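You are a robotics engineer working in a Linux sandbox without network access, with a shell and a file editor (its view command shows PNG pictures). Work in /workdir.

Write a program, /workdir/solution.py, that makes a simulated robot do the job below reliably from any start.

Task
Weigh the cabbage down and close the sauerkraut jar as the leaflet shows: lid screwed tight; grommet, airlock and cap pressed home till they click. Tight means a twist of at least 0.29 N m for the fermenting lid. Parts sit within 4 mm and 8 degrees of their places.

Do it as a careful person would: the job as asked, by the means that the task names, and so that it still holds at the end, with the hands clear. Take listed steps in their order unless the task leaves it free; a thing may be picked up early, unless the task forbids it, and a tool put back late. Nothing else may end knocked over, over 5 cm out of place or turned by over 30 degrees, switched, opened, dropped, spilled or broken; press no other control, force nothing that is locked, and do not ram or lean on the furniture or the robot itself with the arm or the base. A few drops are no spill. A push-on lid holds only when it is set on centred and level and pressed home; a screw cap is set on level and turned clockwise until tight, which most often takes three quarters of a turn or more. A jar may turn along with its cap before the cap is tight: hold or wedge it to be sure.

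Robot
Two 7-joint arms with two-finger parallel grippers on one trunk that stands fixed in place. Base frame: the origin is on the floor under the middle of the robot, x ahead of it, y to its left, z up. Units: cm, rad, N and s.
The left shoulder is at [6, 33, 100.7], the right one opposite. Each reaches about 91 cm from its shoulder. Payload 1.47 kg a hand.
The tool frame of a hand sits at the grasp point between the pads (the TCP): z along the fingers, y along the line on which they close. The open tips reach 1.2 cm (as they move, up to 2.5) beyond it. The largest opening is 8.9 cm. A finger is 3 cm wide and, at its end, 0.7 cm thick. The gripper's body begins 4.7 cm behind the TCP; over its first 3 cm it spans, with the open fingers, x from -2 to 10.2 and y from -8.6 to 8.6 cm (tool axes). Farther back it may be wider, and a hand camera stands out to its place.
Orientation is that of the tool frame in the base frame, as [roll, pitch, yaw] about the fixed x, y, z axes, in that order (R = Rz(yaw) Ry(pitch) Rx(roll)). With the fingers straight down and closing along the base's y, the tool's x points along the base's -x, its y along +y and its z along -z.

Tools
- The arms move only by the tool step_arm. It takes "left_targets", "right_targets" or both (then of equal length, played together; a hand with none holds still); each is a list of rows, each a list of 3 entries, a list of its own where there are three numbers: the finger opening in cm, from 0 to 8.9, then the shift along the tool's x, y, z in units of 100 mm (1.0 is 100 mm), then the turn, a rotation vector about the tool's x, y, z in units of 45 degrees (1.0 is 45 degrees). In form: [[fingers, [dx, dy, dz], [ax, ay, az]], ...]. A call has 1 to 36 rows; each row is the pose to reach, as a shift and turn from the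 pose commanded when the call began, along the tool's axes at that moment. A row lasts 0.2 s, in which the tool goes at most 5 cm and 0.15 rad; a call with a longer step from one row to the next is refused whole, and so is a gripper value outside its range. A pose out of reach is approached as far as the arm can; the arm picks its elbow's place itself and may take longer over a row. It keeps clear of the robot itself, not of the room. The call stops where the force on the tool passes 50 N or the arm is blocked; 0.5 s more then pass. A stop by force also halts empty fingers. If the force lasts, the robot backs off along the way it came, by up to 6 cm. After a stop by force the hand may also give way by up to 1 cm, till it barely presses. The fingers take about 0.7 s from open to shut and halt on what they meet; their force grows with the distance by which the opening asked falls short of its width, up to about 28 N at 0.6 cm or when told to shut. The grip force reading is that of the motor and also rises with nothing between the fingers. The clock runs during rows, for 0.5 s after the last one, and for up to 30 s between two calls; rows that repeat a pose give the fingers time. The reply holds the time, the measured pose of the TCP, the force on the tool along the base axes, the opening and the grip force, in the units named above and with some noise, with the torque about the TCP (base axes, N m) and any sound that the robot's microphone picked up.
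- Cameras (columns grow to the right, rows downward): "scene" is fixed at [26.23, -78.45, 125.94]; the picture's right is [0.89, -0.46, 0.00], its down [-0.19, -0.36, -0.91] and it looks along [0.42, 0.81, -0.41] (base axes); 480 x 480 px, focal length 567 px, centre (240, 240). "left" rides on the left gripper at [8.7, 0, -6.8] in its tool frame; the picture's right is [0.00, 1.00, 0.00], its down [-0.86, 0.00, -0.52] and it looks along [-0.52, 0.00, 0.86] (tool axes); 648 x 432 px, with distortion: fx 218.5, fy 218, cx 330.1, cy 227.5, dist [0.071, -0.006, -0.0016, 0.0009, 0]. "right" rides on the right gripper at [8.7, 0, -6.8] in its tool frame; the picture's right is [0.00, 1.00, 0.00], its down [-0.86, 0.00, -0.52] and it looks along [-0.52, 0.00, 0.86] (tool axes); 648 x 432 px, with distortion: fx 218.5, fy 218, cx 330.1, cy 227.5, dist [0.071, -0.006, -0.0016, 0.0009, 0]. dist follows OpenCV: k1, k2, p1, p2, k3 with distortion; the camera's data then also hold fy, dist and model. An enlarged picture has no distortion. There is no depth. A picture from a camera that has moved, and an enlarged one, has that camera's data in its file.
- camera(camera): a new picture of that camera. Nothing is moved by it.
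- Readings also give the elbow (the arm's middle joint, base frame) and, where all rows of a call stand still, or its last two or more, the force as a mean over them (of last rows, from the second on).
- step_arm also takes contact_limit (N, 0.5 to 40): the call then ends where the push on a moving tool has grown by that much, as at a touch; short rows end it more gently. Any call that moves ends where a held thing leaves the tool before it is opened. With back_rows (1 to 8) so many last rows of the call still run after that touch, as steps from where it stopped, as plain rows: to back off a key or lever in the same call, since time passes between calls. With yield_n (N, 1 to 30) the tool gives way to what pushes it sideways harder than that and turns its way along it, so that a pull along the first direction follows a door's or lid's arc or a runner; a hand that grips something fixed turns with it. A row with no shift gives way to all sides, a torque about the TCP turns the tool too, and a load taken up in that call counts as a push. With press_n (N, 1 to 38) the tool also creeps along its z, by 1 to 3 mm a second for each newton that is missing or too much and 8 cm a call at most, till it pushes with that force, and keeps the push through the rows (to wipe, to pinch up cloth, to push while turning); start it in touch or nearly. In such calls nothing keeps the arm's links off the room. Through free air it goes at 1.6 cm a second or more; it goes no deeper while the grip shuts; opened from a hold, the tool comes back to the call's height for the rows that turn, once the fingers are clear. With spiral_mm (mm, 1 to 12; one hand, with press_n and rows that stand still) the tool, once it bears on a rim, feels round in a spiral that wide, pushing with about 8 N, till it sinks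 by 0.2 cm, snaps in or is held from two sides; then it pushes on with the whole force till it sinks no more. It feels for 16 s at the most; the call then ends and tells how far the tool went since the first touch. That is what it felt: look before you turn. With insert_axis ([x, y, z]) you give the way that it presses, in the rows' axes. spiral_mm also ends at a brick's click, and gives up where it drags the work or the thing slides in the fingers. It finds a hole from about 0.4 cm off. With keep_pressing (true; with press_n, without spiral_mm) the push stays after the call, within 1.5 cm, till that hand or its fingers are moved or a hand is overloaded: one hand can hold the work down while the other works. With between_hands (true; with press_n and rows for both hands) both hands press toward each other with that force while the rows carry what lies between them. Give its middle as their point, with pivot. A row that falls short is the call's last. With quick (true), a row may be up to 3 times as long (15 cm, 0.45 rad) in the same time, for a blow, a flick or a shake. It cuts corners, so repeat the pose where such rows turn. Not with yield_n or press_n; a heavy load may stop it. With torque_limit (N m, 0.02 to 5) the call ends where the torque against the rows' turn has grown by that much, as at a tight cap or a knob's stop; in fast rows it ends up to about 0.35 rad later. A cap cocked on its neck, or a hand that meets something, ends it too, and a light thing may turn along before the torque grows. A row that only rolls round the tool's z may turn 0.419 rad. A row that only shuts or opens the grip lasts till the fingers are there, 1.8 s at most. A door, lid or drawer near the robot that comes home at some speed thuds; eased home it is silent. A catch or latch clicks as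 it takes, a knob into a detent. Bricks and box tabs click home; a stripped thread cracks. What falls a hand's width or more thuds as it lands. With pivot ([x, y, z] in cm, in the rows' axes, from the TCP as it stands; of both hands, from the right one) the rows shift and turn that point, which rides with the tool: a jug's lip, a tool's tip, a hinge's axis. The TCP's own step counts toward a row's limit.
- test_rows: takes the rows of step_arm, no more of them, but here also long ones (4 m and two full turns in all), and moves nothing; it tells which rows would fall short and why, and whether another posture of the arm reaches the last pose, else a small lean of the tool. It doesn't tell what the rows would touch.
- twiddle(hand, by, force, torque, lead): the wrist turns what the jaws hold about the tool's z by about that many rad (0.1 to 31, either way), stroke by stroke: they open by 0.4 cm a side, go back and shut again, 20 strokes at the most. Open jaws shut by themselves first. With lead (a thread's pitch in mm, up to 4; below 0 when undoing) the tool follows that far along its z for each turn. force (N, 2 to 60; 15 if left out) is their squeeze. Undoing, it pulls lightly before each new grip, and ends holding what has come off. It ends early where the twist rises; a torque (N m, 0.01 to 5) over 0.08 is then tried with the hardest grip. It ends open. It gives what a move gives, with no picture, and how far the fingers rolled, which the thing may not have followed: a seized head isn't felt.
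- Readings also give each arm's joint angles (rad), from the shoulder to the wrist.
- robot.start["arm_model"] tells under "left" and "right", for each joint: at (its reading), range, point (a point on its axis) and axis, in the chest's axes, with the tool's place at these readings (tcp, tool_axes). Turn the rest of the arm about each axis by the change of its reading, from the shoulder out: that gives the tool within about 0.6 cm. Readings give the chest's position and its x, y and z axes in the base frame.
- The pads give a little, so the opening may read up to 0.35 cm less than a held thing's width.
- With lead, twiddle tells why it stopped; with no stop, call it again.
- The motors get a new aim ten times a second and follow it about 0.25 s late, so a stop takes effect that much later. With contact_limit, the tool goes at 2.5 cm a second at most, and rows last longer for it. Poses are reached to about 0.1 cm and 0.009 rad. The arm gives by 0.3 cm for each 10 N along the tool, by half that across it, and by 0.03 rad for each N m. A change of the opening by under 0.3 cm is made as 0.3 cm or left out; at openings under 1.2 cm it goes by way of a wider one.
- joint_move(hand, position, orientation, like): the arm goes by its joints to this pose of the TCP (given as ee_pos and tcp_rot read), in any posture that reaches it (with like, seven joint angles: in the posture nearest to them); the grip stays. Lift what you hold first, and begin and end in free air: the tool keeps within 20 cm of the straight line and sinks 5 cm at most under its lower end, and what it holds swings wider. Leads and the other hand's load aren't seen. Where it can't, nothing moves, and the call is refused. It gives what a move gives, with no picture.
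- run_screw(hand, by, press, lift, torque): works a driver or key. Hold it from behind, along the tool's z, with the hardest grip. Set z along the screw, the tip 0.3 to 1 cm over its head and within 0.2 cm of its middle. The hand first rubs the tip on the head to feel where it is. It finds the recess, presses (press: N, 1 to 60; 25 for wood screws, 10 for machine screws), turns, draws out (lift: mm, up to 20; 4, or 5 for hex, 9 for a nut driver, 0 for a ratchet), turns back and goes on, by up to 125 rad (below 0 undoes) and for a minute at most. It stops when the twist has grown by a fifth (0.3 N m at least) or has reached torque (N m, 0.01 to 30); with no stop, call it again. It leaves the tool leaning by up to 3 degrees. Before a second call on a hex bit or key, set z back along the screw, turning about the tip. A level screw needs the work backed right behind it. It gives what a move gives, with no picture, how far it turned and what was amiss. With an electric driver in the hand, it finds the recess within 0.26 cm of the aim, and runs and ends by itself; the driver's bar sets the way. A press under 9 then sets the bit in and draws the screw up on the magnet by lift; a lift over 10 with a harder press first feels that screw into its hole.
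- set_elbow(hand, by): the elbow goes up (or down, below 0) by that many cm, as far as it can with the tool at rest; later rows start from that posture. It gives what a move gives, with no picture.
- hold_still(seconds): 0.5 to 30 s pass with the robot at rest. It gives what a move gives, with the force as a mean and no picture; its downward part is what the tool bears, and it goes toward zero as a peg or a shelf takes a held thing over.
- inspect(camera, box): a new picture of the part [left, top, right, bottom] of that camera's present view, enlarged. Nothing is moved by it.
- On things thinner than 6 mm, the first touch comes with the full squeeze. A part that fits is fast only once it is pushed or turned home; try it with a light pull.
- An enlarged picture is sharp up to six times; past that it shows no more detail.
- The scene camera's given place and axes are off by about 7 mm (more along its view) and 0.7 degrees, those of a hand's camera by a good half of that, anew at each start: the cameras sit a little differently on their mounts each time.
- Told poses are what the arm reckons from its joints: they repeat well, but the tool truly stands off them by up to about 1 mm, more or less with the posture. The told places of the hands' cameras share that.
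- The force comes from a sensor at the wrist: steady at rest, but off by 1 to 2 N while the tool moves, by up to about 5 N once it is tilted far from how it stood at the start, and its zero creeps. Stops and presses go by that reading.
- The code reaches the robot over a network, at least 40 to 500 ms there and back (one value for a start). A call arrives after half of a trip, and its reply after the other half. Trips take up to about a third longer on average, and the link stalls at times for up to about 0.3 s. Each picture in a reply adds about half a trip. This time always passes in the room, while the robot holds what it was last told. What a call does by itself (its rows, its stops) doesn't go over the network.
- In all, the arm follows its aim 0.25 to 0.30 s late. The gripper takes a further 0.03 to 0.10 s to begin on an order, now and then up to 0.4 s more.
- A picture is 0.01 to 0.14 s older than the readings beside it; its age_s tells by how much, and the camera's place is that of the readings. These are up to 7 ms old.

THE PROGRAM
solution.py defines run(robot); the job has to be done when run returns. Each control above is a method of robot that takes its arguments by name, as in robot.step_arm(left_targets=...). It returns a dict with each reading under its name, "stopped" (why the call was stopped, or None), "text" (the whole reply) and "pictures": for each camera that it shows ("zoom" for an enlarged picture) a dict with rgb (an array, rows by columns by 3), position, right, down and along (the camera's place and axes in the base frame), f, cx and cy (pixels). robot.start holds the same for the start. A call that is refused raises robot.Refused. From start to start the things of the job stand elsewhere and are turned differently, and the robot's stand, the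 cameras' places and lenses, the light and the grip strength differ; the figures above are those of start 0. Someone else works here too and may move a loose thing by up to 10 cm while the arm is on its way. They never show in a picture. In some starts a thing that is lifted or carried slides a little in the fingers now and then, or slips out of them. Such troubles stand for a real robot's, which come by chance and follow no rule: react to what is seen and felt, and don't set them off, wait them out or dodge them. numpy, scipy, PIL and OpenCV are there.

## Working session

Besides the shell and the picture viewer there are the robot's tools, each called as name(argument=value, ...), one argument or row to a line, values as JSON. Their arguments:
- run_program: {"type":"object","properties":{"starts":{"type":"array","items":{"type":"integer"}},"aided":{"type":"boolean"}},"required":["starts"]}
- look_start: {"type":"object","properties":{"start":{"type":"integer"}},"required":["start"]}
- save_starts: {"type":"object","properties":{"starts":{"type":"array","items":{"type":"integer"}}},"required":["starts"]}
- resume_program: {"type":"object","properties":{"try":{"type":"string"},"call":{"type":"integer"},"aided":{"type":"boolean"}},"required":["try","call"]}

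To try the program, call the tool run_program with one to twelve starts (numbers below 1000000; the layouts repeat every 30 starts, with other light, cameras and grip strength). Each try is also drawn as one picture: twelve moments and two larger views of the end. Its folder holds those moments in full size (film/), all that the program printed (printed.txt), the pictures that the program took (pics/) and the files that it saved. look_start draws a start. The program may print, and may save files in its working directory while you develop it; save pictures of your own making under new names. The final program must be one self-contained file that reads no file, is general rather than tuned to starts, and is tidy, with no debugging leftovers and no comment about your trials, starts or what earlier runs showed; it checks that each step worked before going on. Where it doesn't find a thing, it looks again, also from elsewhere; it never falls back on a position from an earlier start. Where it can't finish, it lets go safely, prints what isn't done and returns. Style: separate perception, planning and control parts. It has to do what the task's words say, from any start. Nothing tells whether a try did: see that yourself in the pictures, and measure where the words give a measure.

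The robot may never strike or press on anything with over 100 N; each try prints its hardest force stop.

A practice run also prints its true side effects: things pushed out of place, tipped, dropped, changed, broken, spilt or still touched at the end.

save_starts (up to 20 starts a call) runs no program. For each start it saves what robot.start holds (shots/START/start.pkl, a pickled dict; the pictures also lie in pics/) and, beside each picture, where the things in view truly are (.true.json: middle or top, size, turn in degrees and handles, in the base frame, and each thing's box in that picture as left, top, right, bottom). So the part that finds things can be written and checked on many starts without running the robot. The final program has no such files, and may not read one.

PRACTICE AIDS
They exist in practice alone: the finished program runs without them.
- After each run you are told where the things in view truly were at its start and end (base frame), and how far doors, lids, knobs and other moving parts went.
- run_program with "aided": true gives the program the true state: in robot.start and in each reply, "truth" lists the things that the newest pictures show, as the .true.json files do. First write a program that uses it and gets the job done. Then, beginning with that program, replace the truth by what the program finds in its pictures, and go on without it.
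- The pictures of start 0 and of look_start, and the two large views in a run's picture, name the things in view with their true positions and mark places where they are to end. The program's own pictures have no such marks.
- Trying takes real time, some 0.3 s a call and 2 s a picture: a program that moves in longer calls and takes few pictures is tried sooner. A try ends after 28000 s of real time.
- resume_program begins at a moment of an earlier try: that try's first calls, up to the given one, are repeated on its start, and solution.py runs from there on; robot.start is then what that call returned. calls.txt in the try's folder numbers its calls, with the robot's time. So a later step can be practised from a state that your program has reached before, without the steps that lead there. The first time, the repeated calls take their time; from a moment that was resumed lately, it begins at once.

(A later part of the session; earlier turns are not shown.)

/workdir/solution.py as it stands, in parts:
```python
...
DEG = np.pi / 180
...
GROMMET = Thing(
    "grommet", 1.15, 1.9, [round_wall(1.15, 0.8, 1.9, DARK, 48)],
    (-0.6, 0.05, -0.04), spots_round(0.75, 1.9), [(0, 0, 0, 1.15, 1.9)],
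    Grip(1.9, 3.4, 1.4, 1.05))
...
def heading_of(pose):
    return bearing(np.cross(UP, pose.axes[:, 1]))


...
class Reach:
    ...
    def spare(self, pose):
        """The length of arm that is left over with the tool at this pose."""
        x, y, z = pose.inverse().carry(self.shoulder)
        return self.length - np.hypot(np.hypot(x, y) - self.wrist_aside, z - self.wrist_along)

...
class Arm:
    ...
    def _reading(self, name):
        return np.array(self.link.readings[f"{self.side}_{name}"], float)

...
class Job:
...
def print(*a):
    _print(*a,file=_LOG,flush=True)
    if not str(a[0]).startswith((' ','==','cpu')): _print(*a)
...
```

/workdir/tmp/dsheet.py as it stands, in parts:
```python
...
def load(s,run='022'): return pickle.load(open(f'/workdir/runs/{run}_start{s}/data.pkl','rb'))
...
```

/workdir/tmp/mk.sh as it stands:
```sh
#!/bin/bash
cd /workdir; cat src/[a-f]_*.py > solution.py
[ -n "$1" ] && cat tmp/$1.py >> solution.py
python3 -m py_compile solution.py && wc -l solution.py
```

run_program(
  starts=[95,96,97,98,99,100,101,102,103,104,105,106],
  aided=true,
)

```text
start 95: the program ran to its end; ended at 770 s after 376 calls; force stops 0; side effects: none; picture: runs/072_start95/film.png
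truly, at the start (base frame, cm): press disc middle [62.5, 3.5, 76.7], turned -90.0 degrees; half weight middle [62.5, 12.4, 76.5], turned -90.0 degrees; half weight middle [73.0, 12.4, 76.5], turned -90.0 degrees; sealing ring middle [62.5, -7.6, 75.4], turned -90.0 degrees; float bell middle [60.0, -29.0, 76.5], turned -90.0 degrees; fermenting lid middle [62.5, -19.8, 76.6], turned -90.0 degrees; rubber grommet middle [74.0, -25.0, 77.4], turned -90.0 degrees; airlock cup middle [74.0, -30.8, 78.9], turned -90.0 degrees; dust cap middle [66.5, -31.2, 75.6], turned -90.0 degrees
truly, at the end (base frame, cm): press disc middle [81.4, -8.9, 85.3], turned -89.0 degrees; half weight middle [81.6, -6.9, 85.4], turned 89.0 degrees; half weight middle [81.6, -11.3, 85.4], turned -90.0 degrees; sealing ring middle [81.5, -9.1, 87.3], turned -85.0 degrees; float bell middle [81.5, -9.1, 93.1], turned -91.0 degrees; fermenting lid middle [81.5, -9.0, 88.0], turned 172.0 degrees; rubber grommet middle [81.5, -9.0, 89.6], turned -58.0 degrees; airlock cup middle [81.5, -9.0, 92.2], turned -95.0 degrees; dust cap middle [81.5, -9.0, 95.5], turned -88.0 degrees; slate slab middle [73.5, -9.0, 75.7], turned -90.0 degrees; sauerkraut jar middle [81.5, -9.0, 81.3], turned -94.0 degrees
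Trying again: the half weight slipped out of the fingers.
Trying again: the sealing ring slipped out of the fingers.
The lid is tight; it bore 0.46 N m.
Trying again: the airlock cup slipped out of the fingers.
Trying again: the dust cap slipped out of the fingers.
The jar is closed.

start 96: the program ran to its end; ended at 657 s after 320 calls; force stops 0; side effects: none; picture: runs/072_start96/film.png
truly, at the start (base frame, cm): press disc middle [62.5, 3.5, 76.7], turned -90.0 degrees; half weight middle [62.5, 12.4, 76.5], turned -90.0 degrees; half weight middle [73.0, 12.4, 76.5], turned -90.0 degrees; sealing ring middle [62.5, -7.6, 75.4], turned -90.0 degrees; float bell middle [60.0, -29.0, 76.5], turned -90.0 degrees; fermenting lid middle [62.5, -19.8, 76.6], turned -90.0 degrees; rubber grommet middle [74.0, -25.0, 77.4], turned -90.0 degrees; airlock cup middle [74.0, -30.8, 78.9], turned -90.0 degrees; dust cap middle [66.5, -31.2, 75.6], turned -90.0 degrees
truly, at the end (base frame, cm): press disc middle [81.5, -9.0, 85.3], turned -94.0 degrees; half weight middle [81.6, -7.0, 85.4], turned 88.0 degrees; half weight middle [81.3, -11.1, 85.4], turned -96.0 degrees; sealing ring middle [81.5, -9.0, 87.3], turned -88.0 degrees; float bell middle [81.5, -9.1, 93.1], turned -88.0 degrees; fermenting lid middle [81.5, -9.0, 88.0], turned 171.0 degrees; rubber grommet middle [81.5, -9.0, 89.7], turned -59.0 degrees; airlock cup middle [81.5, -9.0, 92.2], turned -90.0 degrees; dust cap middle [81.5, -9.0, 95.5], turned -90.0 degrees; slate slab middle [73.5, -9.0, 75.7], turned -90.0 degrees; sauerkraut jar middle [81.5, -9.0, 81.3], turned -94.0 degrees
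The lid is tight; it bore 0.44 N m.
The jar is closed.

start 97: the program ran to its end; ended at 876 s after 434 calls; force stops 0; side effects: none; picture: runs/072_start97/film.png
truly, at the start (base frame, cm): press disc middle [62.5, 3.5, 76.7], turned -90.0 degrees; half weight middle [62.5, 12.4, 76.5], turned -90.0 degrees; half weight middle [73.0, 12.4, 76.5], turned -90.0 degrees; sealing ring middle [62.5, -7.6, 75.4], turned -90.0 degrees; float bell middle [60.0, -29.0, 76.5], turned -90.0 degrees; fermenting lid middle [62.5, -19.8, 76.6], turned -90.0 degrees; rubber grommet middle [74.0, -25.0, 77.4], turned -90.0 degrees; airlock cup middle [74.0, -30.8, 78.9], turned -90.0 degrees; dust cap middle [66.5, -31.2, 75.6], turned -90.0 degrees
truly, at the end (base frame, cm): press disc middle [81.5, -9.1, 85.3], turned -95.0 degrees; half weight middle [81.7, -7.0, 85.4], turned 91.0 degrees; half weight middle [81.6, -11.1, 85.4], turned -91.0 degrees; sealing ring middle [81.5, -9.0, 87.3], turned -94.0 degrees; float bell middle [81.4, -9.0, 93.1], turned -91.0 degrees; fermenting lid middle [81.5, -9.0, 88.0], turned 172.0 degrees; rubber grommet middle [81.5, -9.0, 89.7], turned -60.0 degrees; airlock cup middle [81.5, -9.0, 92.2], turned -90.0 degrees; dust cap middle [81.5, -9.0, 95.5], turned -90.0 degrees; slate slab middle [73.5, -9.0, 75.7], turned -90.0 degrees; sauerkraut jar middle [81.5, -9.0, 81.3], turned -94.0 degrees
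Trying again: the fingers missed the lid's knob.
Trying again: the fingers missed the lid's knob.
The lid is tight; it bore 0.45 N m.
The jar is closed.

start 98: the program ran to its end; ended at 603 s after 311 calls; force stops 0; side effects: none; picture: runs/072_start98/film.png
truly, at the start (base frame, cm): press disc middle [62.5, 3.5, 76.7], turned -90.0 degrees; half weight middle [62.5, 12.4, 76.5], turned -90.0 degrees; half weight middle [73.0, 12.4, 76.5], turned -90.0 degrees; sealing ring middle [62.5, -7.6, 75.4], turned -90.0 degrees; float bell middle [60.0, -29.0, 76.5], turned -90.0 degrees; fermenting lid middle [62.5, -19.8, 76.6], turned -90.0 degrees; rubber grommet middle [74.0, -25.0, 77.4], turned -90.0 degrees; airlock cup middle [74.0, -30.8, 78.9], turned -90.0 degrees; dust cap middle [66.5, -31.2, 75.6], turned -90.0 degrees
truly, at the end (base frame, cm): press disc middle [81.4, -9.0, 85.3], turned -94.0 degrees; half weight middle [81.7, -7.0, 85.4], turned 88.0 degrees; half weight middle [81.4, -11.2, 85.4], turned -92.0 degrees; sealing ring middle [81.6, -9.0, 87.3], turned -92.0 degrees; float bell middle [81.4, -8.9, 93.1], turned -93.0 degrees; fermenting lid middle [81.5, -9.0, 88.0], turned 172.0 degrees; rubber grommet middle [81.5, -9.0, 89.6], turned -68.0 degrees; airlock cup middle [81.5, -9.0, 92.2], turned -89.0 degrees; dust cap middle [81.5, -9.0, 95.5], turned -90.0 degrees; slate slab middle [73.5, -9.0, 75.7], turned -90.0 degrees; sauerkraut jar middle [81.5, -9.0, 81.3], turned -94.0 degrees
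The lid is tight; it bore 0.43 N m.
The jar is closed.

start 99: the program ran to its end; ended at 795 s after 354 calls; force stops 0; side effects: none; picture: runs/072_start99/film.png
truly, at the start (base frame, cm): press disc middle [62.5, 3.5, 76.7], turned -90.0 degrees; half weight middle [62.5, 12.4, 76.5], turned -90.0 degrees; half weight middle [73.0, 12.4, 76.5], turned -90.0 degrees; sealing ring middle [62.5, -7.6, 75.4], turned -90.0 degrees; float bell middle [60.0, -29.0, 76.5], turned -90.0 degrees; fermenting lid middle [62.5, -19.8, 76.6], turned -90.0 degrees; rubber grommet middle [74.0, -25.0, 77.4], turned -90.0 degrees; airlock cup middle [74.0, -30.8, 78.9], turned -90.0 degrees; dust cap middle [66.5, -31.2, 75.6], turned -90.0 degrees
truly, at the end (base frame, cm): press disc middle [81.6, -9.0, 85.3], turned -94.0 degrees; half weight middle [81.7, -7.0, 85.4], turned 88.0 degrees; half weight middle [81.4, -11.2, 85.4], turned -95.0 degrees; sealing ring middle [81.4, -9.0, 87.3], turned -95.0 degrees; float bell middle [81.4, -9.0, 93.1], turned -91.0 degrees; fermenting lid middle [81.5, -9.0, 88.0], turned 173.0 degrees; rubber grommet middle [81.5, -9.0, 89.6], turned -67.0 degrees; airlock cup middle [81.5, -9.0, 92.2], turned -89.0 degrees; dust cap middle [81.5, -9.0, 95.5], turned -90.0 degrees; slate slab middle [73.5, -9.0, 75.7], turned -90.0 degrees; sauerkraut jar middle [81.5, -9.0, 81.3], turned -94.0 degrees
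The lid is tight; it bore 0.44 N m.
The jar is closed.

start 100: the program ran to its end; ended at 652 s after 313 calls; force stops 0; side effects: none; picture: runs/072_start100/film.png
truly, at the start (base frame, cm): press disc middle [62.5, 3.5, 76.7], turned -90.0 degrees; half weight middle [62.5, 12.4, 76.5], turned -90.0 degrees; half weight middle [73.0, 12.4, 76.5], turned -90.0 degrees; sealing ring middle [62.5, -7.6, 75.4], turned -90.0 degrees; float bell middle [60.0, -29.0, 76.5], turned -90.0 degrees; fermenting lid middle [62.5, -19.8, 76.6], turned -90.0 degrees; rubber grommet middle [74.0, -25.0, 77.4], turned -90.0 degrees; airlock cup middle [74.0, -30.8, 78.9], turned -90.0 degrees; dust cap middle [66.5, -31.2, 75.6], turned -90.0 degrees
truly, at the end (base frame, cm): press disc middle [81.4, -9.0, 85.3], turned -94.0 degrees; half weight middle [81.7, -6.9, 85.4], turned 86.0 degrees; half weight middle [81.3, -11.2, 85.4], turned -96.0 degrees; sealing ring middle [81.5, -9.0, 87.3], turned -93.0 degrees; float bell middle [81.4, -9.0, 93.1], turned -90.0 degrees; fermenting lid middle [81.5, -9.0, 88.0], turned 171.0 degrees; rubber grommet middle [81.5, -9.0, 89.7], turned -65.0 degrees; airlock cup middle [81.5, -9.0, 92.2], turned -91.0 degrees; dust cap middle [81.5, -9.0, 95.5], turned -90.0 degrees; slate slab middle [73.5, -9.0, 75.7], turned -90.0 degrees; sauerkraut jar middle [81.5, -9.0, 81.3], turned -94.0 degrees
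The lid is tight; it bore 0.52 N m.
The jar is closed.

start 101: the program ran to its end; ended at 642 s after 332 calls; force stops 0; side effects: none; picture: runs/072_start101/film.png
truly, at the start (base frame, cm): press disc middle [62.5, 3.5, 76.7], turned -90.0 degrees; half weight middle [62.5, 12.4, 76.5], turned -90.0 degrees; half weight middle [73.0, 12.4, 76.5], turned -90.0 degrees; sealing ring middle [62.5, -7.6, 75.4], turned -90.0 degrees; float bell middle [60.0, -29.0, 76.5], turned -90.0 degrees; fermenting lid middle [62.5, -19.8, 76.6], turned -90.0 degrees; rubber grommet middle [74.0, -25.0, 77.4], turned -90.0 degrees; airlock cup middle [74.0, -30.8, 78.9], turned -90.0 degrees; dust cap middle [66.5, -31.2, 75.6], turned -90.0 degrees
truly, at the end (base frame, cm): press disc middle [81.4, -9.0, 85.3], turned -94.0 degrees; half weight middle [81.6, -6.9, 85.4], turned 89.0 degrees; half weight middle [81.4, -11.1, 85.4], turned -94.0 degrees; sealing ring middle [81.5, -9.0, 87.3], turned -93.0 degrees; float bell middle [81.4, -9.0, 93.1], turned -92.0 degrees; fermenting lid middle [81.5, -9.0, 88.0], turned 173.0 degrees; rubber grommet middle [81.5, -9.0, 89.6], turned -67.0 degrees; airlock cup middle [81.5, -9.0, 92.2], turned -86.0 degrees; dust cap middle [81.5, -9.0, 95.5], turned -90.0 degrees; slate slab middle [73.5, -9.0, 75.7], turned -90.0 degrees; sauerkraut jar middle [81.5, -9.0, 81.3], turned -94.0 degrees
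The lid is tight; it bore 0.45 N m.
The jar is closed.

start 102: the program ran to its end; ended at 626 s after 340 calls; force stops 0; side effects: none; picture: runs/072_start102/film.png
truly, at the start (base frame, cm): press disc middle [62.5, 3.5, 76.7], turned -90.0 degrees; half weight middle [62.5, 12.4, 76.5], turned -90.0 degrees; half weight middle [73.0, 12.4, 76.5], turned -90.0 degrees; sealing ring middle [62.5, -7.6, 75.4], turned -90.0 degrees; float bell middle [60.0, -29.0, 76.5], turned -90.0 degrees; fermenting lid middle [62.5, -19.8, 76.6], turned -90.0 degrees; rubber grommet middle [74.0, -25.0, 77.4], turned -90.0 degrees; airlock cup middle [74.0, -30.8, 78.9], turned -90.0 degrees; dust cap middle [66.5, -31.2, 75.6], turned -90.0 degrees
truly, at the end (base frame, cm): press disc middle [81.5, -9.0, 85.3], turned -94.0 degrees; half weight middle [81.6, -6.9, 85.4], turned 89.0 degrees; half weight middle [81.4, -11.1, 85.4], turned -94.0 degrees; sealing ring middle [81.5, -9.1, 87.3], turned -93.0 degrees; float bell middle [81.4, -9.0, 93.1], turned -91.0 degrees; fermenting lid middle [81.5, -9.0, 88.0], turned 173.0 degrees; rubber grommet middle [81.5, -9.0, 89.6], turned -58.0 degrees; airlock cup middle [81.5, -9.0, 92.2], turned -89.0 degrees; dust cap middle [81.5, -9.0, 95.5], turned -90.0 degrees; slate slab middle [73.5, -9.0, 75.7], turned -90.0 degrees; sauerkraut jar middle [81.5, -9.0, 81.3], turned -94.0 degrees
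The lid is tight; it bore 0.42 N m.
The jar is closed.

start 103: the program ran to its end; ended at 616 s after 318 calls; force stops 0; side effects: none; picture: runs/072_start103/film.png
truly, at the start (base frame, cm): press disc middle [62.5, 3.5, 76.7], turned -90.0 degrees; half weight middle [62.5, 12.4, 76.5], turned -90.0 degrees; half weight middle [73.0, 12.4, 76.5], turned -90.0 degrees; sealing ring middle [62.5, -7.6, 75.4], turned -90.0 degrees; float bell middle [60.0, -29.0, 76.5], turned -90.0 degrees; fermenting lid middle [62.5, -19.8, 76.6], turned -90.0 degrees; rubber grommet middle [74.0, -25.0, 77.4], turned -90.0 degrees; airlock cup middle [74.0, -30.8, 78.9], turned -90.0 degrees; dust cap middle [66.5, -31.2, 75.6], turned -90.0 degrees
truly, at the end (base frame, cm): press disc middle [81.5, -9.0, 85.3], turned -94.0 degrees; half weight middle [81.5, -7.0, 85.4], turned 90.0 degrees; half weight middle [81.4, -11.1, 85.4], turned -92.0 degrees; sealing ring middle [81.5, -8.9, 87.3], turned -91.0 degrees; float bell middle [81.4, -9.0, 93.1], turned -91.0 degrees; fermenting lid middle [81.5, -9.0, 88.0], turned 172.0 degrees; rubber grommet middle [81.5, -9.0, 89.6], turned -68.0 degrees; airlock cup middle [81.5, -9.0, 92.2], turned -91.0 degrees; dust cap middle [81.5, -9.0, 95.5], turned -89.0 degrees; slate slab middle [73.5, -9.0, 75.7], turned -90.0 degrees; sauerkraut jar middle [81.5, -9.0, 81.3], turned -94.0 degrees
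The lid is tight; it bore 0.42 N m.
The jar is closed.

start 104: the program ran to its end; ended at 802 s after 385 calls; force stops 0; side effects: none; picture: runs/072_start104/film.png
truly, at the start (base frame, cm): press disc middle [62.5, 3.5, 76.7], turned -90.0 degrees; half weight middle [62.5, 12.4, 76.5], turned -90.0 degrees; half weight middle [73.0, 12.4, 76.5], turned -90.0 degrees; sealing ring middle [62.5, -7.6, 75.4], turned -90.0 degrees; float bell middle [60.0, -29.0, 76.5], turned -90.0 degrees; fermenting lid middle [62.5, -19.8, 76.6], turned -90.0 degrees; rubber grommet middle [74.0, -25.0, 77.4], turned -90.0 degrees; airlock cup middle [74.0, -30.8, 78.9], turned -90.0 degrees; dust cap middle [66.5, -31.2, 75.6], turned -90.0 degrees
truly, at the end (base frame, cm): press disc middle [81.6, -9.1, 85.3], turned -93.0 degrees; half weight middle [81.8, -7.1, 85.4], turned 89.0 degrees; half weight middle [81.7, -11.3, 85.4], turned -91.0 degrees; sealing ring middle [81.6, -9.0, 87.3], turned -91.0 degrees; float bell middle [81.5, -9.1, 93.1], turned -90.0 degrees; fermenting lid middle [81.5, -9.0, 88.0], turned 171.0 degrees; rubber grommet middle [81.5, -9.0, 89.6], turned -48.0 degrees; airlock cup middle [81.5, -9.0, 92.2], turned -85.0 degrees; dust cap middle [81.5, -9.0, 95.5], turned -90.0 degrees; slate slab middle [73.5, -9.0, 75.7], turned -90.0 degrees; sauerkraut jar middle [81.5, -9.0, 81.3], turned -93.0 degrees
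The lid is tight; it bore 0.44 N m.
The grommet does not sit right yet.
The jar is closed.

start 105: the program ran to its end; ended at 675 s after 335 calls; force stops 0; side effects: none; picture: runs/072_start105/film.png
truly, at the start (base frame, cm): press disc middle [62.5, 3.5, 76.7], turned -90.0 degrees; half weight middle [62.5, 12.4, 76.5], turned -90.0 degrees; half weight middle [73.0, 12.4, 76.5], turned -90.0 degrees; sealing ring middle [62.5, -7.6, 75.4], turned -90.0 degrees; float bell middle [60.0, -29.0, 76.5], turned -90.0 degrees; fermenting lid middle [62.5, -19.8, 76.6], turned -90.0 degrees; rubber grommet middle [74.0, -25.0, 77.4], turned -90.0 degrees; airlock cup middle [74.0, -30.8, 78.9], turned -90.0 degrees; dust cap middle [66.5, -31.2, 75.6], turned -90.0 degrees
truly, at the end (base frame, cm): press disc middle [81.5, -9.1, 85.3], turned -94.0 degrees; half weight middle [81.7, -7.0, 85.4], turned 88.0 degrees; half weight middle [81.4, -11.2, 85.4], turned -95.0 degrees; sealing ring middle [81.6, -9.0, 87.3], turned -94.0 degrees; fermenting lid middle [81.5, -9.0, 88.0], turned 175.0 degrees; rubber grommet middle [81.5, -9.0, 89.7], turned -66.0 degrees; airlock cup middle [81.5, -9.0, 92.2], turned -86.0 degrees; dust cap middle [81.5, -9.0, 95.5], turned -90.0 degrees; slate slab middle [73.5, -9.0, 75.7], turned -90.0 degrees; sauerkraut jar middle [81.5, -9.0, 81.3], turned -94.0 degrees
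The lid is tight; it bore 0.43 N m.
The jar is closed.

start 106: the program ran to its end; ended at 665 s after 376 calls; force stops 0; side effects: none; picture: runs/072_start106/film.png
truly, at the start (base frame, cm): press disc middle [62.5, 3.5, 76.7], turned -90.0 degrees; half weight middle [62.5, 12.4, 76.5], turned -90.0 degrees; half weight middle [73.0, 12.4, 76.5], turned -90.0 degrees; sealing ring middle [62.5, -7.6, 75.4], turned -90.0 degrees; float bell middle [60.0, -29.0, 76.5], turned -90.0 degrees; fermenting lid middle [62.5, -19.8, 76.6], turned -90.0 degrees; rubber grommet middle [74.0, -25.0, 77.4], turned -90.0 degrees; airlock cup middle [74.0, -30.8, 78.9], turned -90.0 degrees; dust cap middle [66.5, -31.2, 75.6], turned -90.0 degrees
truly, at the end (base frame, cm): press disc middle [81.5, -9.0, 85.3], turned -93.0 degrees; half weight middle [81.7, -6.9, 85.4], turned 87.0 degrees; half weight middle [81.4, -11.1, 85.4], turned -96.0 degrees; sealing ring middle [81.4, -9.0, 87.3], turned -93.0 degrees; float bell middle [81.4, -9.1, 93.1], turned -90.0 degrees; fermenting lid middle [81.5, -9.0, 88.0], turned 172.0 degrees; rubber grommet middle [81.5, -9.0, 89.6], turned -64.0 degrees; airlock cup middle [81.5, -9.0, 92.2], turned -86.0 degrees; dust cap middle [81.5, -9.0, 95.5], turned -90.0 degrees; slate slab middle [73.5, -9.0, 75.7], turned -90.0 degrees; sauerkraut jar middle [81.5, -9.0, 81.3], turned -94.0 degrees
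The lid is tight; it bore 0.43 N m.
The jar is closed.
```

```bash
cd /workdir; awk '/== fit lid/{p=1} /== fit grommet/{p=0} p' runs/072_start97/log.txt | sed 's/  */ /g' | cut -c1-150; echo; awk '/== fit grommet/{p=1} /== fit airlock/{p=0} p' runs/072_start104/log.txt | grep -v CONTACT | sed 's/  */ /g' | cut -c1-150; echo;  grep "Tz\|torque" runs/072_start105/log.txt | tail -12 | sed 's/  */ /g' | cut -c1-140
```

```text
== fit lid t 300.8 call 131
 [134] measure lid [ 62.5 -19.83 74.95] s 1.00 d [0.03 0.01 0.03] tilt 0.0 err [ 0. -0.03 -0.05] Ttilt 0
 [137] pick_up lid [ 62.49 -19.79 74.92] s 0.95 d [-0.01 0.04 -0.01] tilt 0.0 err [-0.01 0.01 -0.08] Ttilt 0
 [139] pick_up h 20->20 lean 31 goal [81.51 -8.94 86.84] merit 6.4 w 4.04 f 19.3 q [ 0.28 -0.23 -0.01]
 [141] HELD lid [ 77.77 -10.14 89.51] s 0.88 d [-0.01 0.02 -0.02] tilt 0.0 err [-0.03 0.06 -0.09] Ttilt 0
 [141] measure_bas ng ring [81.53 -8.93 86.84] s 1.00 d [0.01 0.01 0. ] tilt 0 err [ 0.03 -0.03 -0.01] Ttilt 0
 [145] ['stopped in row 12 (right hand): CONTACT'] z 91.75
 [147] lower left 0.55 foot [81.52 -8.92 86.84]
 [151] misfit lid [81.51 -9. 86.8 ] s 1.00 d [-0.01 -0.07 -0.04] tilt 0.0 err [ 0.01 -0. -0.1 ] Ttilt 0
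 h 15 z 91.66 Tz 0.03 F [-1.6 -0.5 4.1] w 4.08
 h -22 z 91.6 Tz 0.03 F [-0.1 -1.1 4.5] w 4.08
 h 15 z 91.56 Tz 0.03 F [-2.4 -0.8 4.4] w 3.96
 h -22 z 91.52 Tz 0.05 F [-0.9 -0.5 4. ] w 3.96
 [177] ['right hand out of reach, approached as far as the arm can: row 3 (row 3: the arm is stretched; short by 0.3 cm and 0.017 rad)'] z 91.59
 [183] ['right hand out of reach, approached as far as the arm can: row 1 (row 1: the arm is stretched; short by 0.7 cm and 0.017 rad)'] z 91.49
 [190] ['right hand out of reach, approached as far as the arm can: row 3 (row 3: the arm is stretched; short by 0.3 cm and 0.017 rad)'] z 91.8
 [192] ['right hand out of reach, approached as far as the arm can: row 2 (row 2: the arm is stretched; short by 0.3 cm and 0.017 rad)'] z 91.83
 [194] ['right hand out of reach, approached as far as the arm can: row 2 (row 2: the arm is stretched; short by 0.3 cm and 0.017 rad)'] z 91.88
 [202] ['right hand out of reach, approached as far as the arm can: row 2 (row 2: the arm is stretched; short by 0.3 cm and 0.017 rad)'] z 92.03
 [205] ['right hand out of reach, approached as far as the arm can: row 1 (row 1: the arm is stretched; short by 2.8 cm and 0.087 rad)'] z 92.01
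 [206] ['stopped in row 3 (right hand): CONTACT'] z 92.04
 [208] lower left 0.96 foot None
Trying again: the fingers missed the lid's knob.
 [214] ['right hand out of reach, approached as far as the arm can: row 3 (row 3: the arm is stretched; short by 0.9 cm and 0.0 rad)'] z 93.67
 [216] tighten_lid lid [81.42 -9.08 86.64] s 1.00 d [-0.09 -0.08 0.09] tilt 0.0 err [ 0.02 0.02 -0.06] Ttilt 0
 h 14 z 91.43 Tz 0.03 F [-1.7 -1.1 4.7] w 4.0
 h -22 z 91.39 Tz 0.05 F [-0.3 -0.7 5. ] w 4.0
 [237] ['right hand out of reach, approached as far as the arm can: row 3 (row 3: the arm is stretched; short by 0.3 cm and 0.017 rad)'] z 91.5
 [240] ['right hand out of reach, approached as far as the arm can: row 1 (row 1: the arm is stretched; short by 0.8 cm and 0.052 rad)'] z 91.49
 [249] ['right hand out of reach, approached as far as the arm can: row 3 (row 3: the arm is stretched; short by 0.3 cm and 0.017 rad)'] z 91.67
 [253] ['right hand out of reach, approached as far as the arm can: row 1 (row 1: the arm is stretched; short by 1.3 cm and 0.07 rad)'] z 91.69
 [257] ['right hand out of reach, approached as far as the arm can: row 2 (row 2: the arm is stretched; short by 0.2 cm and 0.105 rad)'] z 91.99
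 h -42 z 91.99 Tz 0.08 F [5.2 2.9 4.8] w 3.96
 [265] ['right hand out of reach, approached as far as the arm can: row 3 (row 3: the arm is stretched; short by 0.3 cm and 0.017 rad)'] z 92.15
 [268] ['right hand out of reach, approached as far as the arm can: row 2 (row 2: the arm is stretched; short by 0.3 cm and 0.017 rad)'] z 92.2
 [270] ['right hand out of reach, approached as far as the arm can: row 2 (row 2: the arm is stretched; short by 0.3 cm and 0.017 rad)'] z 92.23
 [274] ['right hand out of reach, approached as far as the arm can: row 1 (row 1: the arm is stretched; short by 3.5 cm and 0.14 rad)'] z 92.25
Trying again: the fingers missed the lid's knob.
 [278] ['right hand out of reach, approached as far as the arm can: row 3 (row 3: the arm is stretched; short by 0.9 cm and 0.0 rad)'] z 93.81
 [280] tighten_lid lid [81.46 -9.07 86.52] s 1.00 d [0.04 0.01 0.19] tilt 0.0 err [ 0.06 0.03 -0.08] Ttilt 0
 h 14 z 91.32 Tz 0.05 F [-1.8 0.5 4. ] w 4.08
 h -22 z 91.27 Tz 0.04 F [1.5 0.6 4.5] w 4.08
 h 15 z 91.21 Tz 0.03 F [-2. -0.3 4.3] w 4.04
 h -22 z 91.15 Tz 0.03 F [-1.9 -0.4 4.4] w 4.04
 h 15 z 91.1 Tz 0.22 F [-0.7 -0.2 4.1] w 4.04
 [303] ['stopped in row 5 (right hand): the torque grew by the amount asked'] z 91.03
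 h 1 z 91.03 Tz -0.16 F [0.4 0.9 2.1] w 4.04
 h 1 z 91.03 Tz 0.47 F [ 0.1 -0.8 0.8] w 4.04
 h -0 z 91.03 Tz 0.35 F [ 0.8 -0.9 1.1] w 4.04
 [310] tighten_lid lid [81.46 -9.02 86.31] s 1.00 d [-0. 0.05 -0.04] tilt 0.0 err [-0.04 0.08 -0.09] Ttilt 0
The lid is tight; it bore 0.45 N m.

== fit grommet t 514.3 call 240
 [243] measure grommet [ 74.04 -25.03 76.48] s 0.92 d [-0.01 0.03 -0. ] tilt 0.0 err [ 0.04 -0.03 0.03] Ttilt 0
 [246] pick_up grommet [ 74. -25. 76.43] s 0.98 d [-0.04 0.03 -0.05] tilt 0.0 err [ 0. 0. -0.02] Ttilt 0
 [248] pick_up h -10->10 lean 31 goal [81.56 -9.06 88.75] merit 3.6 w 1.73 f 8.5 q [-0.21 -0.23 0.23]
 [250] HELD grommet [77.57 -9.76 91.42] s 1.00 d [ 0.04 0.03 -0. ] tilt 0.3 err [-0.02 0.04 -0.03] Ttilt 0
 [250] measure_bas lid [81.56 -9.07 86.4 ] s 1.00 d [-0. -0.01 0. ] tilt 0 err [ 0.06 -0.07 -0. ] Ttilt 0
 [255] lower left 0.64 foot [81.54 -9.04 88.8 ]
 push [-0.43 0.25 0.8 ] z 92.95 lag 0.00
 push [-0.14 0.57 4.33] z 92.94 lag 0.49
 push [-0.6 0.15 11.45] z 92.93 lag 1.38
 push [-0.21 0.36 14.95] z 92.8 lag 1.81
 push [-0.39 0.06 19.65] z 92.73 lag 2.49
 [261] ['heard: snap'] z 92.57
 push [ 2.08 1.39 18.33] z 92.57 lag 3.27
 push [ 2.08 1.39 18.33] z 92.57 lag 1.75
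 [262] press_home latched 1 foot [81.53 -9.02 88.42]
 [266] misfit grommet [81.58 -9.15 89.26] s 0.65 d [ 0.02 -0.08 0.51] tilt 0.0 err [ 0.08 -0.15 0.51] Ttilt 0
The grommet does not sit right yet.
 [276] STUDY grommet mid [81.55 -9.09 89.67] tilt 2.9 az 131 score 0.79 open 0.00 err [ 0.05 -0.09 -0.03] Ttilt 0
 [279] pick_up grommet [81.51 -9.01 88.68] s 0.67 d [-0.08 0.11 -0.04] tilt 0.0 err [ 0.01 -0.01 -0.07] Ttilt 0
 [281] ['heard: pop'] z 95.76
 [281] pick_up h 20->20 lean 31 goal [81.56 -9.07 88.75] merit 3.8 w 2.24 f 27.4 q [ 0.12 -0.09 0.7 ]
 [283] HELD grommet [ 77.71 -10.45 91.43] s 0.35 d [-0.04 -0.01 0.01] tilt 0.1 err [ 0.01 0.05 -0.02] Ttilt 1
 [283] measure_bas lid [81.53 -9.05 86.4 ] s 1.00 d [-0.03 0.01 0. ] tilt 0 err [ 0.03 -0.05 -0. ] Ttilt 0
 [293] lower left 0.65 foot [81.53 -9.04 88.83]
 push [0. 0.14 0.71] z 92.92 lag 0.00
 push [-0.45 0.73 4.38] z 92.91 lag 0.49
 push [ 0.77 0.56 10.69] z 92.9 lag 1.33
 push [ 0.02 -0.11 16.01] z 92.89 lag 1.98
 push [-0.26 0.02 19.82] z 92.63 lag 2.33
 [299] ['heard: snap'] z 92.54
 push [ 1.88 -0.01 18.99] z 92.54 lag 3.08
 [300] ['heard: pop'] z 92.56
 push [ 1.88 -0.01 18.99] z 92.56 lag 1.71
 [300] press_home latched 0 foot [81.55 -9.02 88.47]
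 [301] ['heard: snap'] z 92.55
 [304] misfit grommet [81.52 -9.04 88.69] s 0.75 d [-0.01 0.01 -0.05] tilt 0.0 err [ 0.02 -0.04 0.04] Ttilt 0

 h -8 z 91.24 Tz 0.33 F [-0.2 -1. 0.8] w 4.07
 h -9 z 91.23 Tz 0.26 F [3.5 0.6 0.4] w 4.07
 h -10 z 91.23 Tz 0.37 F [ 0.3 -1. 0.3] w 4.07
 h -12 z 91.24 Tz 0.24 F [ 1.6 -0.7 0.5] w 4.03
 h -13 z 91.23 Tz 0.11 F [ 1.6 -0.5 0.7] w 4.03
 h -14 z 91.23 Tz 0.14 F [ 3. -0.1 0.3] w 4.03
 h 57 z 91.19 Tz 0.41 F [0.1 0. 3.3] w 4.07
 h 56 z 91.18 Tz 0.46 F [0.3 0. 4.1] w 4.07
 h 56 z 91.18 Tz 0.16 F [-0.7 0.6 3.8] w 4.07
 h 55 z 91.17 Tz 0.29 F [1.4 0.9 3.3] w 4.07
 h 54 z 91.17 Tz 0.44 F [-0.7 0.3 4.1] w 4.07
 h 53 z 91.16 Tz 0.43 F [-1.2 0.1 4.5] w 4.07
```

```bash
cd /workdir; python3 tmp/an.py 072 | grep -v "misfit weight\|^The lid\|^The jar" | cut -c1-150
```

```text
##### 072_start100
  Tz 0.03 0.16 0.15 0.53 0.51 | snaps ['19.75N lag 2.38', '20.48N lag 3.25', '20.83N lag 2.56']
##### 072_start101
 [81] HELD weight [61.4 12.55 76.93] s 0.77 d [-0.04 0.04 0. ] tilt 0.2 yaw 20.1 err [ 0.14 -0.06 -0.07] Ttilt 2 Tyaw 20.0
 [289] HELD at bell [ 78.09 -10.25 97.65] s 1.00 d [-0. 0.05 0. ] tilt 0.1 err [-0.01 -0.05 -0.15] Ttilt 2
  Tz 0.31 0.22 0.27 0.43 0.46 | snaps ['19.25N lag 2.36', '14.5N lag 2.46', '20.97N lag 3.07']
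##### 072_start102
  Tz -0.11 0.18 0.4 0.47 0.13 | snaps ['20.46N lag 3.88', '20.46N lag 3.25', '19.63N lag 3.07']
##### 072_start103
 [29] measure ss disc [62.75 3.38 75.15] s 1.00 d [0.01 0.01 0.03] tilt 0.0 err [ 0.25 -0.12 0.2 ] Ttilt 0
 [52] measure weight [73.23 12.55 75.31] s 1.00 d [0.02 0.01 0.19] tilt 0.0 yaw -90.3 err [ 0.23 -0.1 0.31] Ttilt 0 Tyaw -90.0
 [56] pick_up weight [73.22 12.53 75.11] s 1.00 d [-0.01 -0.02 -0.02] tilt 0.0 yaw -90.3 err [ 0.22 -0.12 0.11] Ttilt 0 Tyaw -90.0
 [70] measure weight [62.73 12.57 75.28] s 1.00 d [0.01 0.01 0.16] tilt 0.0 yaw -90.4 err [ 0.23 -0.08 0.28] Ttilt 0 Tyaw -90.0
 [110] measure ng ring [62.71 -7.76 75.24] s 1.00 d [0.01 0.01 0.12] tilt 0.0 err [ 0.21 -0.16 0.29] Ttilt 0
 [126] misfit ng ring [81.62 -9.15 87.15] s 0.83 d [-0.04 0.04 0.04] tilt 0.0 err [ 0.22 -0.15 0.3 ] Ttilt 0
 [129] measure lid [ 62.65 -20.02 75.25] s 1.00 d [0.02 0.01 0.13] tilt 0.0 err [ 0.15 -0.22 0.25] Ttilt 0
 [133] pick_up lid [ 62.67 -20.03 75.18] s 0.87 d [ 0.02 -0.01 0.06] tilt 0.0 err [ 0.17 -0.23 0.18] Ttilt 0
 [137] measure_bas ng ring [81.62 -9.12 87.11] s 1.00 d [0. 0.03 0. ] tilt 0 err [ 0.22 -0.12 0.26] Ttilt 0
 [211] measure grommet [ 74.14 -25.27 76.7 ] s 1.00 d [0.01 0.02 0.08] tilt 0.0 err [ 0.14 -0.27 0.25] Ttilt 0
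 [215] pick_up grommet [ 74.13 -25.22 76.66] s 1.00 d [-0. 0.04 0.04] tilt 0.0 err [ 0.13 -0.22 0.21] Ttilt 0
 [241] measure ock cup [ 74.09 -31.07 75.52] s 1.00 d [0.03 0.02 0.1 ] tilt 0.0 err [ 0.09 -0.27 0.27] Ttilt 0
 [245] pick_up ock cup [ 74.06 -31.06 75.44] s 0.94 d [-0.03 0. 0.02] tilt 0.0 err [ 0.06 -0.26 0.19] Ttilt 0
 [270] measure at bell [ 60.14 -29.24 75.4 ] s 1.00 d [0.01 0.01 0.28] tilt 0.0 err [ 0.14 -0.24 0.4 ] Ttilt 0
 [275] pick_up at bell [ 60.08 -29.27 75.12] s 1.00 d [-0.06 -0.03 0. ] tilt 0.0 err [ 0.08 -0.27 0.12] Ttilt 0
 [287] misfit at bell [81.57 -9.13 91.9 ] s 1.00 d [-0.07 0.01 0.03] tilt 0.0 err [ 0.17 -0.13 0.3 ] Ttilt 0
 [290] measure ust cap [ 66.61 -31.5 75.21] s 1.00 d [ 0.02 -0.02 0.09] tilt 0.0 err [ 0.11 -0.3 0.21] Ttilt 0
 [293] pick_up ust cap [ 66.59 -31.48 75.13] s 0.96 d [-0.02 0.02 0.01] tilt 0.0 err [ 0.09 -0.28 0.13] Ttilt 0
  Tz 0.26 0.29 0.42 0.39 0.61 | snaps ['15.83N lag 1.90', '20.24N lag 3.15', '20.33N lag 2.45']
##### 072_start104
 [79] HELD weight [65.28 7.94 77.03] s 0.78 d [-0.01 -0.07 0. ] tilt 0.3 yaw 29.7 err [ 0.11 -0.24 -0.08] Ttilt 1 Tyaw 30.0
 [266] misfit grommet [81.58 -9.15 89.26] s 0.65 d [ 0.02 -0.08 0.51] tilt 0.0 err [ 0.08 -0.15 0.51] Ttilt 0
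The grommet does not sit right yet.
 [281] ['heard: pop'] z 95.76
 [283] HELD grommet [ 77.71 -10.45 91.43] s 0.35 d [-0.04 -0.01 0.01] tilt 0.1 err [ 0.01 0.05 -0.02] Ttilt 1
 [300] ['heard: pop'] z 92.56
  Tz 0.24 0.21 0.37 0.58 -0.18 | snaps ['18.33N lag 3.27', '18.99N lag 3.08', '[304] misfit      grommet [81.52 -9.04 88.69] s 0.75 d [-0.01  0.01 -0.
##### 072_start105
 [122] measure_bas jar [81.52 -9.01 74.96] s 0.00 d [0. 0. 0.] tilt 0 err [ 0.02 -0.01 -0.04] Ttilt 0
 [265] HELD ock cup [ 77.9 -10.26 92.47] s 1.00 d [ 0.03 -0.01 0.06] tilt 1.2 err [0.04 0.01 0.02] Ttilt 3
  Tz 0.46 0.16 0.29 0.44 0.43 | snaps ['17.82N lag 2.96', '20.38N lag 3.21', '20.72N lag 2.37']
##### 072_start106
  Tz 0.14 0.18 0.41 0.57 -0.01 | snaps ['18.26N lag 2.35', '9.27N lag 2.07', '13.41N lag 1.72']
##### 072_start95
 [38] HELD ss disc [ 78.15 -10.78 88.96] s 0.91 d [-0.04 0.01 -0.54] tilt 0.9 err [ 0.03 -0.1 0.11] Ttilt 0
 [63] ['stopped in row 7 (right hand): the held thing left the tool'] z 93.37
Trying again: the half weight slipped out of the fingers.
 [76] HELD weight [63.87 11.73 77.01] s 0.77 d [-0. -0.08 0. ] tilt 0.3 yaw 29.8 err [ 0.3 -0.24 0.01] Ttilt 0 Tyaw 30.0
 [113] ['stopped in row 3 (right hand): the held thing left the tool'] z 86.81
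Trying again: the sealing ring slipped out of the fingers.
 [135] HELD ng ring [ 79.25 -13.55 88.78] s 0.98 d [ 0.05 0.07 -0.63] tilt 0.3 err [ 0.05 -0.05 -0.17] Ttilt 3
 [135] measure_bas jar [81.6 -9.13 75.03] s 0.00 d [0. 0. 0.] tilt 0 err [ 0.1 -0.13 0.03] Ttilt 0
 [263] ['stopped in row 4 (right hand): the held thing left the tool'] z 87.04
Trying again: the airlock cup slipped out of the fingers.
 [330] ['stopped in row 8 (right hand): the held thing left the tool'] z 91.3
Trying again: the dust cap slipped out of the fingers.
  Tz -0.07 0.23 0.49 0.42 0.53 | snaps ['16.94N lag 2.22', '8.51N lag 2.04', '18.48N lag 2.52']
##### 072_start96
 [121] HELD ng ring [ 79.62 -13.49 89.44] s 0.98 d [0.38 0.17 0.03] tilt 0.3 err [ 0.12 0.01 -0.11] Ttilt 1
 [218] HELD grommet [77.72 -9.53 90.99] s 1.00 d [-0.04 0.04 -0.3 ] tilt 0.3 err [ 0.02 0.07 -0.36] Ttilt 0
  Tz 0.03 -0.09 0.19 0.46 0.6 | snaps ['20.88N lag 3.16', '19.24N lag 2.41', '19.96N lag 2.35']
##### 072_start97
 [177] ['right hand out of reach, approached as far as the arm can: row 3 (row 3: the arm is stretched; short by 0.3 cm and 0.017 rad)'] z 91.59
 [183] ['right hand out of reach, approached as far as the arm can: row 1 (row 1: the arm is stretched; short by 0.7 cm and 0.017 rad)'] z 91.49
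 [190] ['right hand out of reach, approached as far as the arm can: row 3 (row 3: the arm is stretched; short by 0.3 cm and 0.017 rad)'] z 91.8
 [192] ['right hand out of reach, approached as far as the arm can: row 2 (row 2: the arm is stretched; short by 0.3 cm and 0.017 rad)'] z 91.83
 [194] ['right hand out of reach, approached as far as the arm can: row 2 (row 2: the arm is stretched; short by 0.3 cm and 0.017 rad)'] z 91.88
 [202] ['right hand out of reach, approached as far as the arm can: row 2 (row 2: the arm is stretched; short by 0.3 cm and 0.017 rad)'] z 92.03
 [205] ['right hand out of reach, approached as far as the arm can: row 1 (row 1: the arm is stretched; short by 2.8 cm and 0.087 rad)'] z 92.01
Trying again: the fingers missed the lid's knob.
 [214] ['right hand out of reach, approached as far as the arm can: row 3 (row 3: the arm is stretched; short by 0.9 cm and 0.0 rad)'] z 93.67
 [237] ['right hand out of reach, approached as far as the arm can: row 3 (row 3: the arm is stretched; short by 0.3 cm and 0.017 rad)'] z 91.5
 [240] ['right hand out of reach, approached as far as the arm can: row 1 (row 1: the arm is stretched; short by 0.8 cm and 0.052 rad)'] z 91.49
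 [249] ['right hand out of reach, approached as far as the arm can: row 3 (row 3: the arm is stretched; short by 0.3 cm and 0.017 rad)'] z 91.67
 [253] ['right hand out of reach, approached as far as the arm can: row 1 (row 1: the arm is stretched; short by 1.3 cm and 0.07 rad)'] z 91.69
 [257] ['right hand out of reach, approached as far as the arm can: row 2 (row 2: the arm is stretched; short by 0.2 cm and 0.105 rad)'] z 91.99
 [265] ['right hand out of reach, approached as far as the arm can: row 3 (row 3: the arm is stretched; short by 0.3 cm and 0.017 rad)'] z 92.15
 [268] ['right hand out of reach, approached as far as the arm can: row 2 (row 2: the arm is stretched; short by 0.3 cm and 0.017 rad)'] z 92.2
 [270] ['right hand out of reach, approached as far as the arm can: row 2 (row 2: the arm is stretched; short by 0.3 cm and 0.017 rad)'] z 92.23
 [274] ['right hand out of reach, approached as far as the arm can: row 1 (row 1: the arm is stretched; short by 3.5 cm and 0.14 rad)'] z 92.25
Trying again: the fingers missed the lid's knob.
 [278] ['right hand out of reach, approached as far as the arm can: row 3 (row 3: the arm is stretched; short by 0.9 cm and 0.0 rad)'] z 93.81
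  Tz 0.03 0.22 -0.16 0.47 0.35 | snaps ['20.67N lag 3.27', '20.43N lag 2.44', '20.07N lag 2.23']
##### 072_start98
  Tz 0.37 0.27 0.51 0.17 0.43 | snaps ['10.56N lag 1.39', '20.19N lag 2.47', '20.54N lag 2.99']
##### 072_start99
  Tz 0.21 0.12 0.43 0.56 0.01 | snaps ['20.38N lag 2.38', '20.98N lag 3.14', '20.13N lag 2.25']
```

```bash
cd /workdir; ls runs/072_start97 | grep -v pkl; sed -n 150,160p runs/072_start97/calls.txt | cut -c1-200; cp runs/072_start97/ck_*_tighten.pkl tmp/resume.pkl; ls runs/072_start97/ck_*_tighten.pkl; cat > tmp/x_q.py <<'EOF'

_rt=Arm.resting_twist
def _rt2(s,n):
    print('   q',s._reading('joint angles'),'elbow',s._reading('elbow'),'spare %.2f'%s.reach.spare(s.pose),'h %.0f'%(heading_of(s.pose)/DEG)); return _rt(s,n)
Arm.resting_twist=_rt2
_wd=Arm.wind
def _wd2(s,axis,angle,*a,**k):
    r=_wd(s,axis,angle,*a,**k)
    if abs(angle)>.1: print('   Q',s._reading('joint angles'),'elbow',s._reading('elbow'),'spare %.2f'%s.reach.spare(s.pose),'h %.0f'%(heading_of(s.pose)/DEG))
    return r
Arm.wind=_wd2
_f2=Job.fit
def _f3(s,item):
    if item.thing is GROMMET: raise SystemExit
    _f2(s,item)
Job.fit=_f3
EOF
tmp/mk.sh dev; cat tmp/x_q.py >> solution.py; python3 - <<'EOF'
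import pickle,glob,numpy as np
np.set_printoptions(precision=2,suppress=True,linewidth=170)
for f in sorted(glob.glob('/workdir/runs/07[02]*/ck_*_tighten.pkl')):
    d=pickle.load(open(f,'rb')); print(f.split('/')[3],d['arms'][0][2])
s=pickle.load(open(sorted(glob.glob('/workdir/shots/*/start.pkl'))[0],'rb')); m=s['arm_model']['right']
for k in m: print(k,np.array(m[k]))
EOF
```

```text
calls.txt
film
film.png
log.txt
pics
printed.txt
solution.py
150 338.9 s step_arm
151 339.3 s inspect
152 342.7 s step_arm
153 344.9 s step_arm
154 346.3 s step_arm
155 348.4 s step_arm
156 349.5 s step_arm
157 353.0 s step_arm
158 356.4 s step_arm
159 357.5 s step_arm
160 359.2 s step_arm
runs/072_start97/ck_151_tighten.pkl
2186 solution.py
070_start74 {'shoulder': array([  5.99, -33.  , 100.69]), 'length': np.float64(64.88162086946596), 'wrist_aside': np.float64(7.59668144238259), 'wrist_along': np.float64(-24.680226999999995)}
070_start78 {'shoulder': array([  5.98, -33.  , 100.72]), 'length': np.float64(64.88484771650248), 'wrist_aside': np.float64(7.6023324377118), 'wrist_along': np.float64(-24.677169000000003)}
070_start79 {'shoulder': array([  6.  , -33.  , 100.69]), 'length': np.float64(64.87832954339086), 'wrist_aside': np.float64(7.60010959723299), 'wrist_along': np.float64(-24.682031)}
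070_start90 {'shoulder': array([  6.  , -33.01, 100.7 ]), 'length': np.float64(64.88284893823415), 'wrist_aside': np.float64(7.5964599847874545), 'wrist_along': np.float64(-24.682967)}
070_start91 {'shoulder': array([  5.98, -33.  , 100.7 ]), 'length': np.float64(64.88733979030886), 'wrist_aside': np.float64(7.590035007567224), 'wrist_along': np.float64(-24.675748)}
070_start92 {'shoulder': array([  5.99, -33.01, 100.69]), 'length': np.float64(64.87633151165707), 'wrist_aside': np.float64(7.602302845730166), 'wrist_along': np.float64(-24.681381)}
070_start93 {'shoulder': array([  5.99, -33.01, 100.71]), 'length': np.float64(64.87887781802392), 'wrist_aside': np.float64(7.595090393031868), 'wrist_along': np.float64(-24.674188)}
070_start94 {'shoulder': array([  6. , -33. , 100.7]), 'length': np.float64(64.87752732843705), 'wrist_aside': np.float64(7.599408281632455), 'wrist_along': np.float64(-24.677736)}
072_start100 {'shoulder': array([  5.99, -33.  , 100.71]), 'length': np.float64(64.88641821652259), 'wrist_aside': np.float64(7.60009229763646), 'wrist_along': np.float64(-24.679415000000002)}
072_start101 {'shoulder': array([  5.99, -33.  , 100.71]), 'length': np.float64(64.88357612237489), 'wrist_aside': np.float64(7.598037992128294), 'wrist_along': np.float64(-24.670868)}
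072_start102 {'shoulder': array([  5.99, -33.02, 100.72]), 'length': np.float64(64.88410611443683), 'wrist_aside': np.float64(7.604272433372441), 'wrist_along': np.float64(-24.676797999999994)}
072_start103 {'shoulder': array([  5.99, -32.99, 100.69]), 'length': np.float64(64.88440516963007), 'wrist_aside': np.float64(7.599807862838903), 'wrist_along': np.float64(-24.678221)}
072_start104 {'shoulder': array([  5.97, -32.98, 100.71]), 'length': np.float64(64.88230450881566), 'wrist_aside': np.float64(7.593964396050855), 'wrist_along': np.float64(-24.683977)}
072_start105 {'shoulder': array([  5.99, -32.99, 100.68]), 'length': np.float64(64.87614156062067), 'wrist_aside': np.float64(7.60477551602919), 'wrist_along': np.float64(-24.680198)}
072_start106 {'shoulder': array([  6.  , -32.99, 100.69]), 'length': np.float64(64.8875825199283), 'wrist_aside': np.float64(7.5966822111100605), 'wrist_along': np.float64(-24.679376000000005)}
072_start95 {'shoulder': array([  5.99, -32.98, 100.69]), 'length': np.float64(64.88383391842545), 'wrist_aside': np.float64(7.59261178725766), 'wrist_along': np.float64(-24.679177999999997)}
072_start96 {'shoulder': array([  5.99, -33.01, 100.7 ]), 'length': np.float64(64.87462648672293), 'wrist_aside': np.float64(7.605953150164025), 'wrist_along': np.float64(-24.680569)}
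072_start97 {'shoulder': array([  6.  , -33.01, 100.71]), 'length': np.float64(64.88648608886687), 'wrist_aside': np.float64(7.59379244032394), 'wrist_along': np.float64(-24.680812)}
072_start98 {'shoulder': array([  5.99, -33.01, 100.69]), 'length': np.float64(64.8769410893888), 'wrist_aside': np.float64(7.598338860524976), 'wrist_along': np.float64(-24.671139999999994)}
072_start99 {'shoulder': array([  5.99, -33.  , 100.7 ]), 'length': np.float64(64.8794082073648), 'wrist_aside': np.float64(7.601243679505086), 'wrist_along': np.float64(-24.679503999999998)}
at [ 1.36 -0.62 -0.77  2.12 -0.42  1.51 -2.43]
range [[-3.05  3.05]
 [-2.02  2.06]
 [-3.05  3.05]
 [-0.05  3.16]
 [-3.05  3.05]
 [-1.66  3.11]
 [-3.05  3.05]]
point [[  6.   -33.     0.  ]
 [  6.   -33.     0.  ]
 [  2.36 -49.68  23.81]
 [  6.59 -47.48  26.  ]
 [ 34.84 -27.2   30.86]
 [ 34.84 -27.2   30.86]
 [ 40.59 -22.23  21.17]]
axis [[ 0.    0.    1.  ]
 [-0.98  0.21  0.  ]
 [-0.12 -0.57  0.81]
 [-0.58  0.71  0.41]
 [ 0.75  0.65 -0.06]
 [-0.65  0.76 -0.  ]
 [ 0.    0.   -1.  ]]
slides [False False False False False False False]
tcp [ 40.6  -22.23   6.19]
tool_axes [[-1.  0. -0.]
 [ 0.  1.  0.]
 [ 0.  0. -1.]]
```

resume_program(
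  try="072_start97",
  call=151,
  aided=true,
)

```text
start 97: the program ran to its end; ended at 568 s after 126 calls; force stops 0; side effects: none; picture: runs/073_start97/film.png
truly, at the start (base frame, cm): press disc middle [62.5, 3.5, 76.7], turned -90.0 degrees; half weight middle [62.5, 12.4, 76.5], turned -90.0 degrees; half weight middle [73.0, 12.4, 76.5], turned -90.0 degrees; sealing ring middle [62.5, -7.6, 75.4], turned -90.0 degrees; float bell middle [60.0, -29.0, 76.5], turned -90.0 degrees; fermenting lid middle [62.5, -19.8, 76.6], turned -90.0 degrees; rubber grommet middle [74.0, -25.0, 77.4], turned -90.0 degrees; airlock cup middle [74.0, -30.8, 78.9], turned -90.0 degrees; dust cap middle [66.5, -31.2, 75.6], turned -90.0 degrees
truly, at the end (base frame, cm): press disc middle [81.4, -9.1, 85.3], turned -93.0 degrees; half weight middle [81.6, -6.9, 85.4], turned 90.0 degrees; half weight middle [81.7, -11.2, 85.4], turned -91.0 degrees; sealing ring middle [81.6, -9.1, 87.3], turned -95.0 degrees; float bell middle [60.0, -29.0, 76.5], turned -90.0 degrees; fermenting lid middle [81.5, -9.0, 88.0], turned 172.0 degrees; rubber grommet middle [74.0, -25.0, 77.4], turned -90.0 degrees; airlock cup middle [74.0, -30.8, 78.9], turned -90.0 degrees; dust cap middle [66.5, -31.2, 75.6], turned -90.0 degrees; sauerkraut jar middle [81.5, -9.0, 81.3], turned -94.0 degrees; slate slab middle [73.5, -9.0, 75.7], turned -90.0 degrees; airlock leaflet middle [106.1, -2.6, 87.3], turned -92.0 degrees
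Trying again: the fingers missed the lid's knob.
The lid is tight; it bore 0.45 N m.
```

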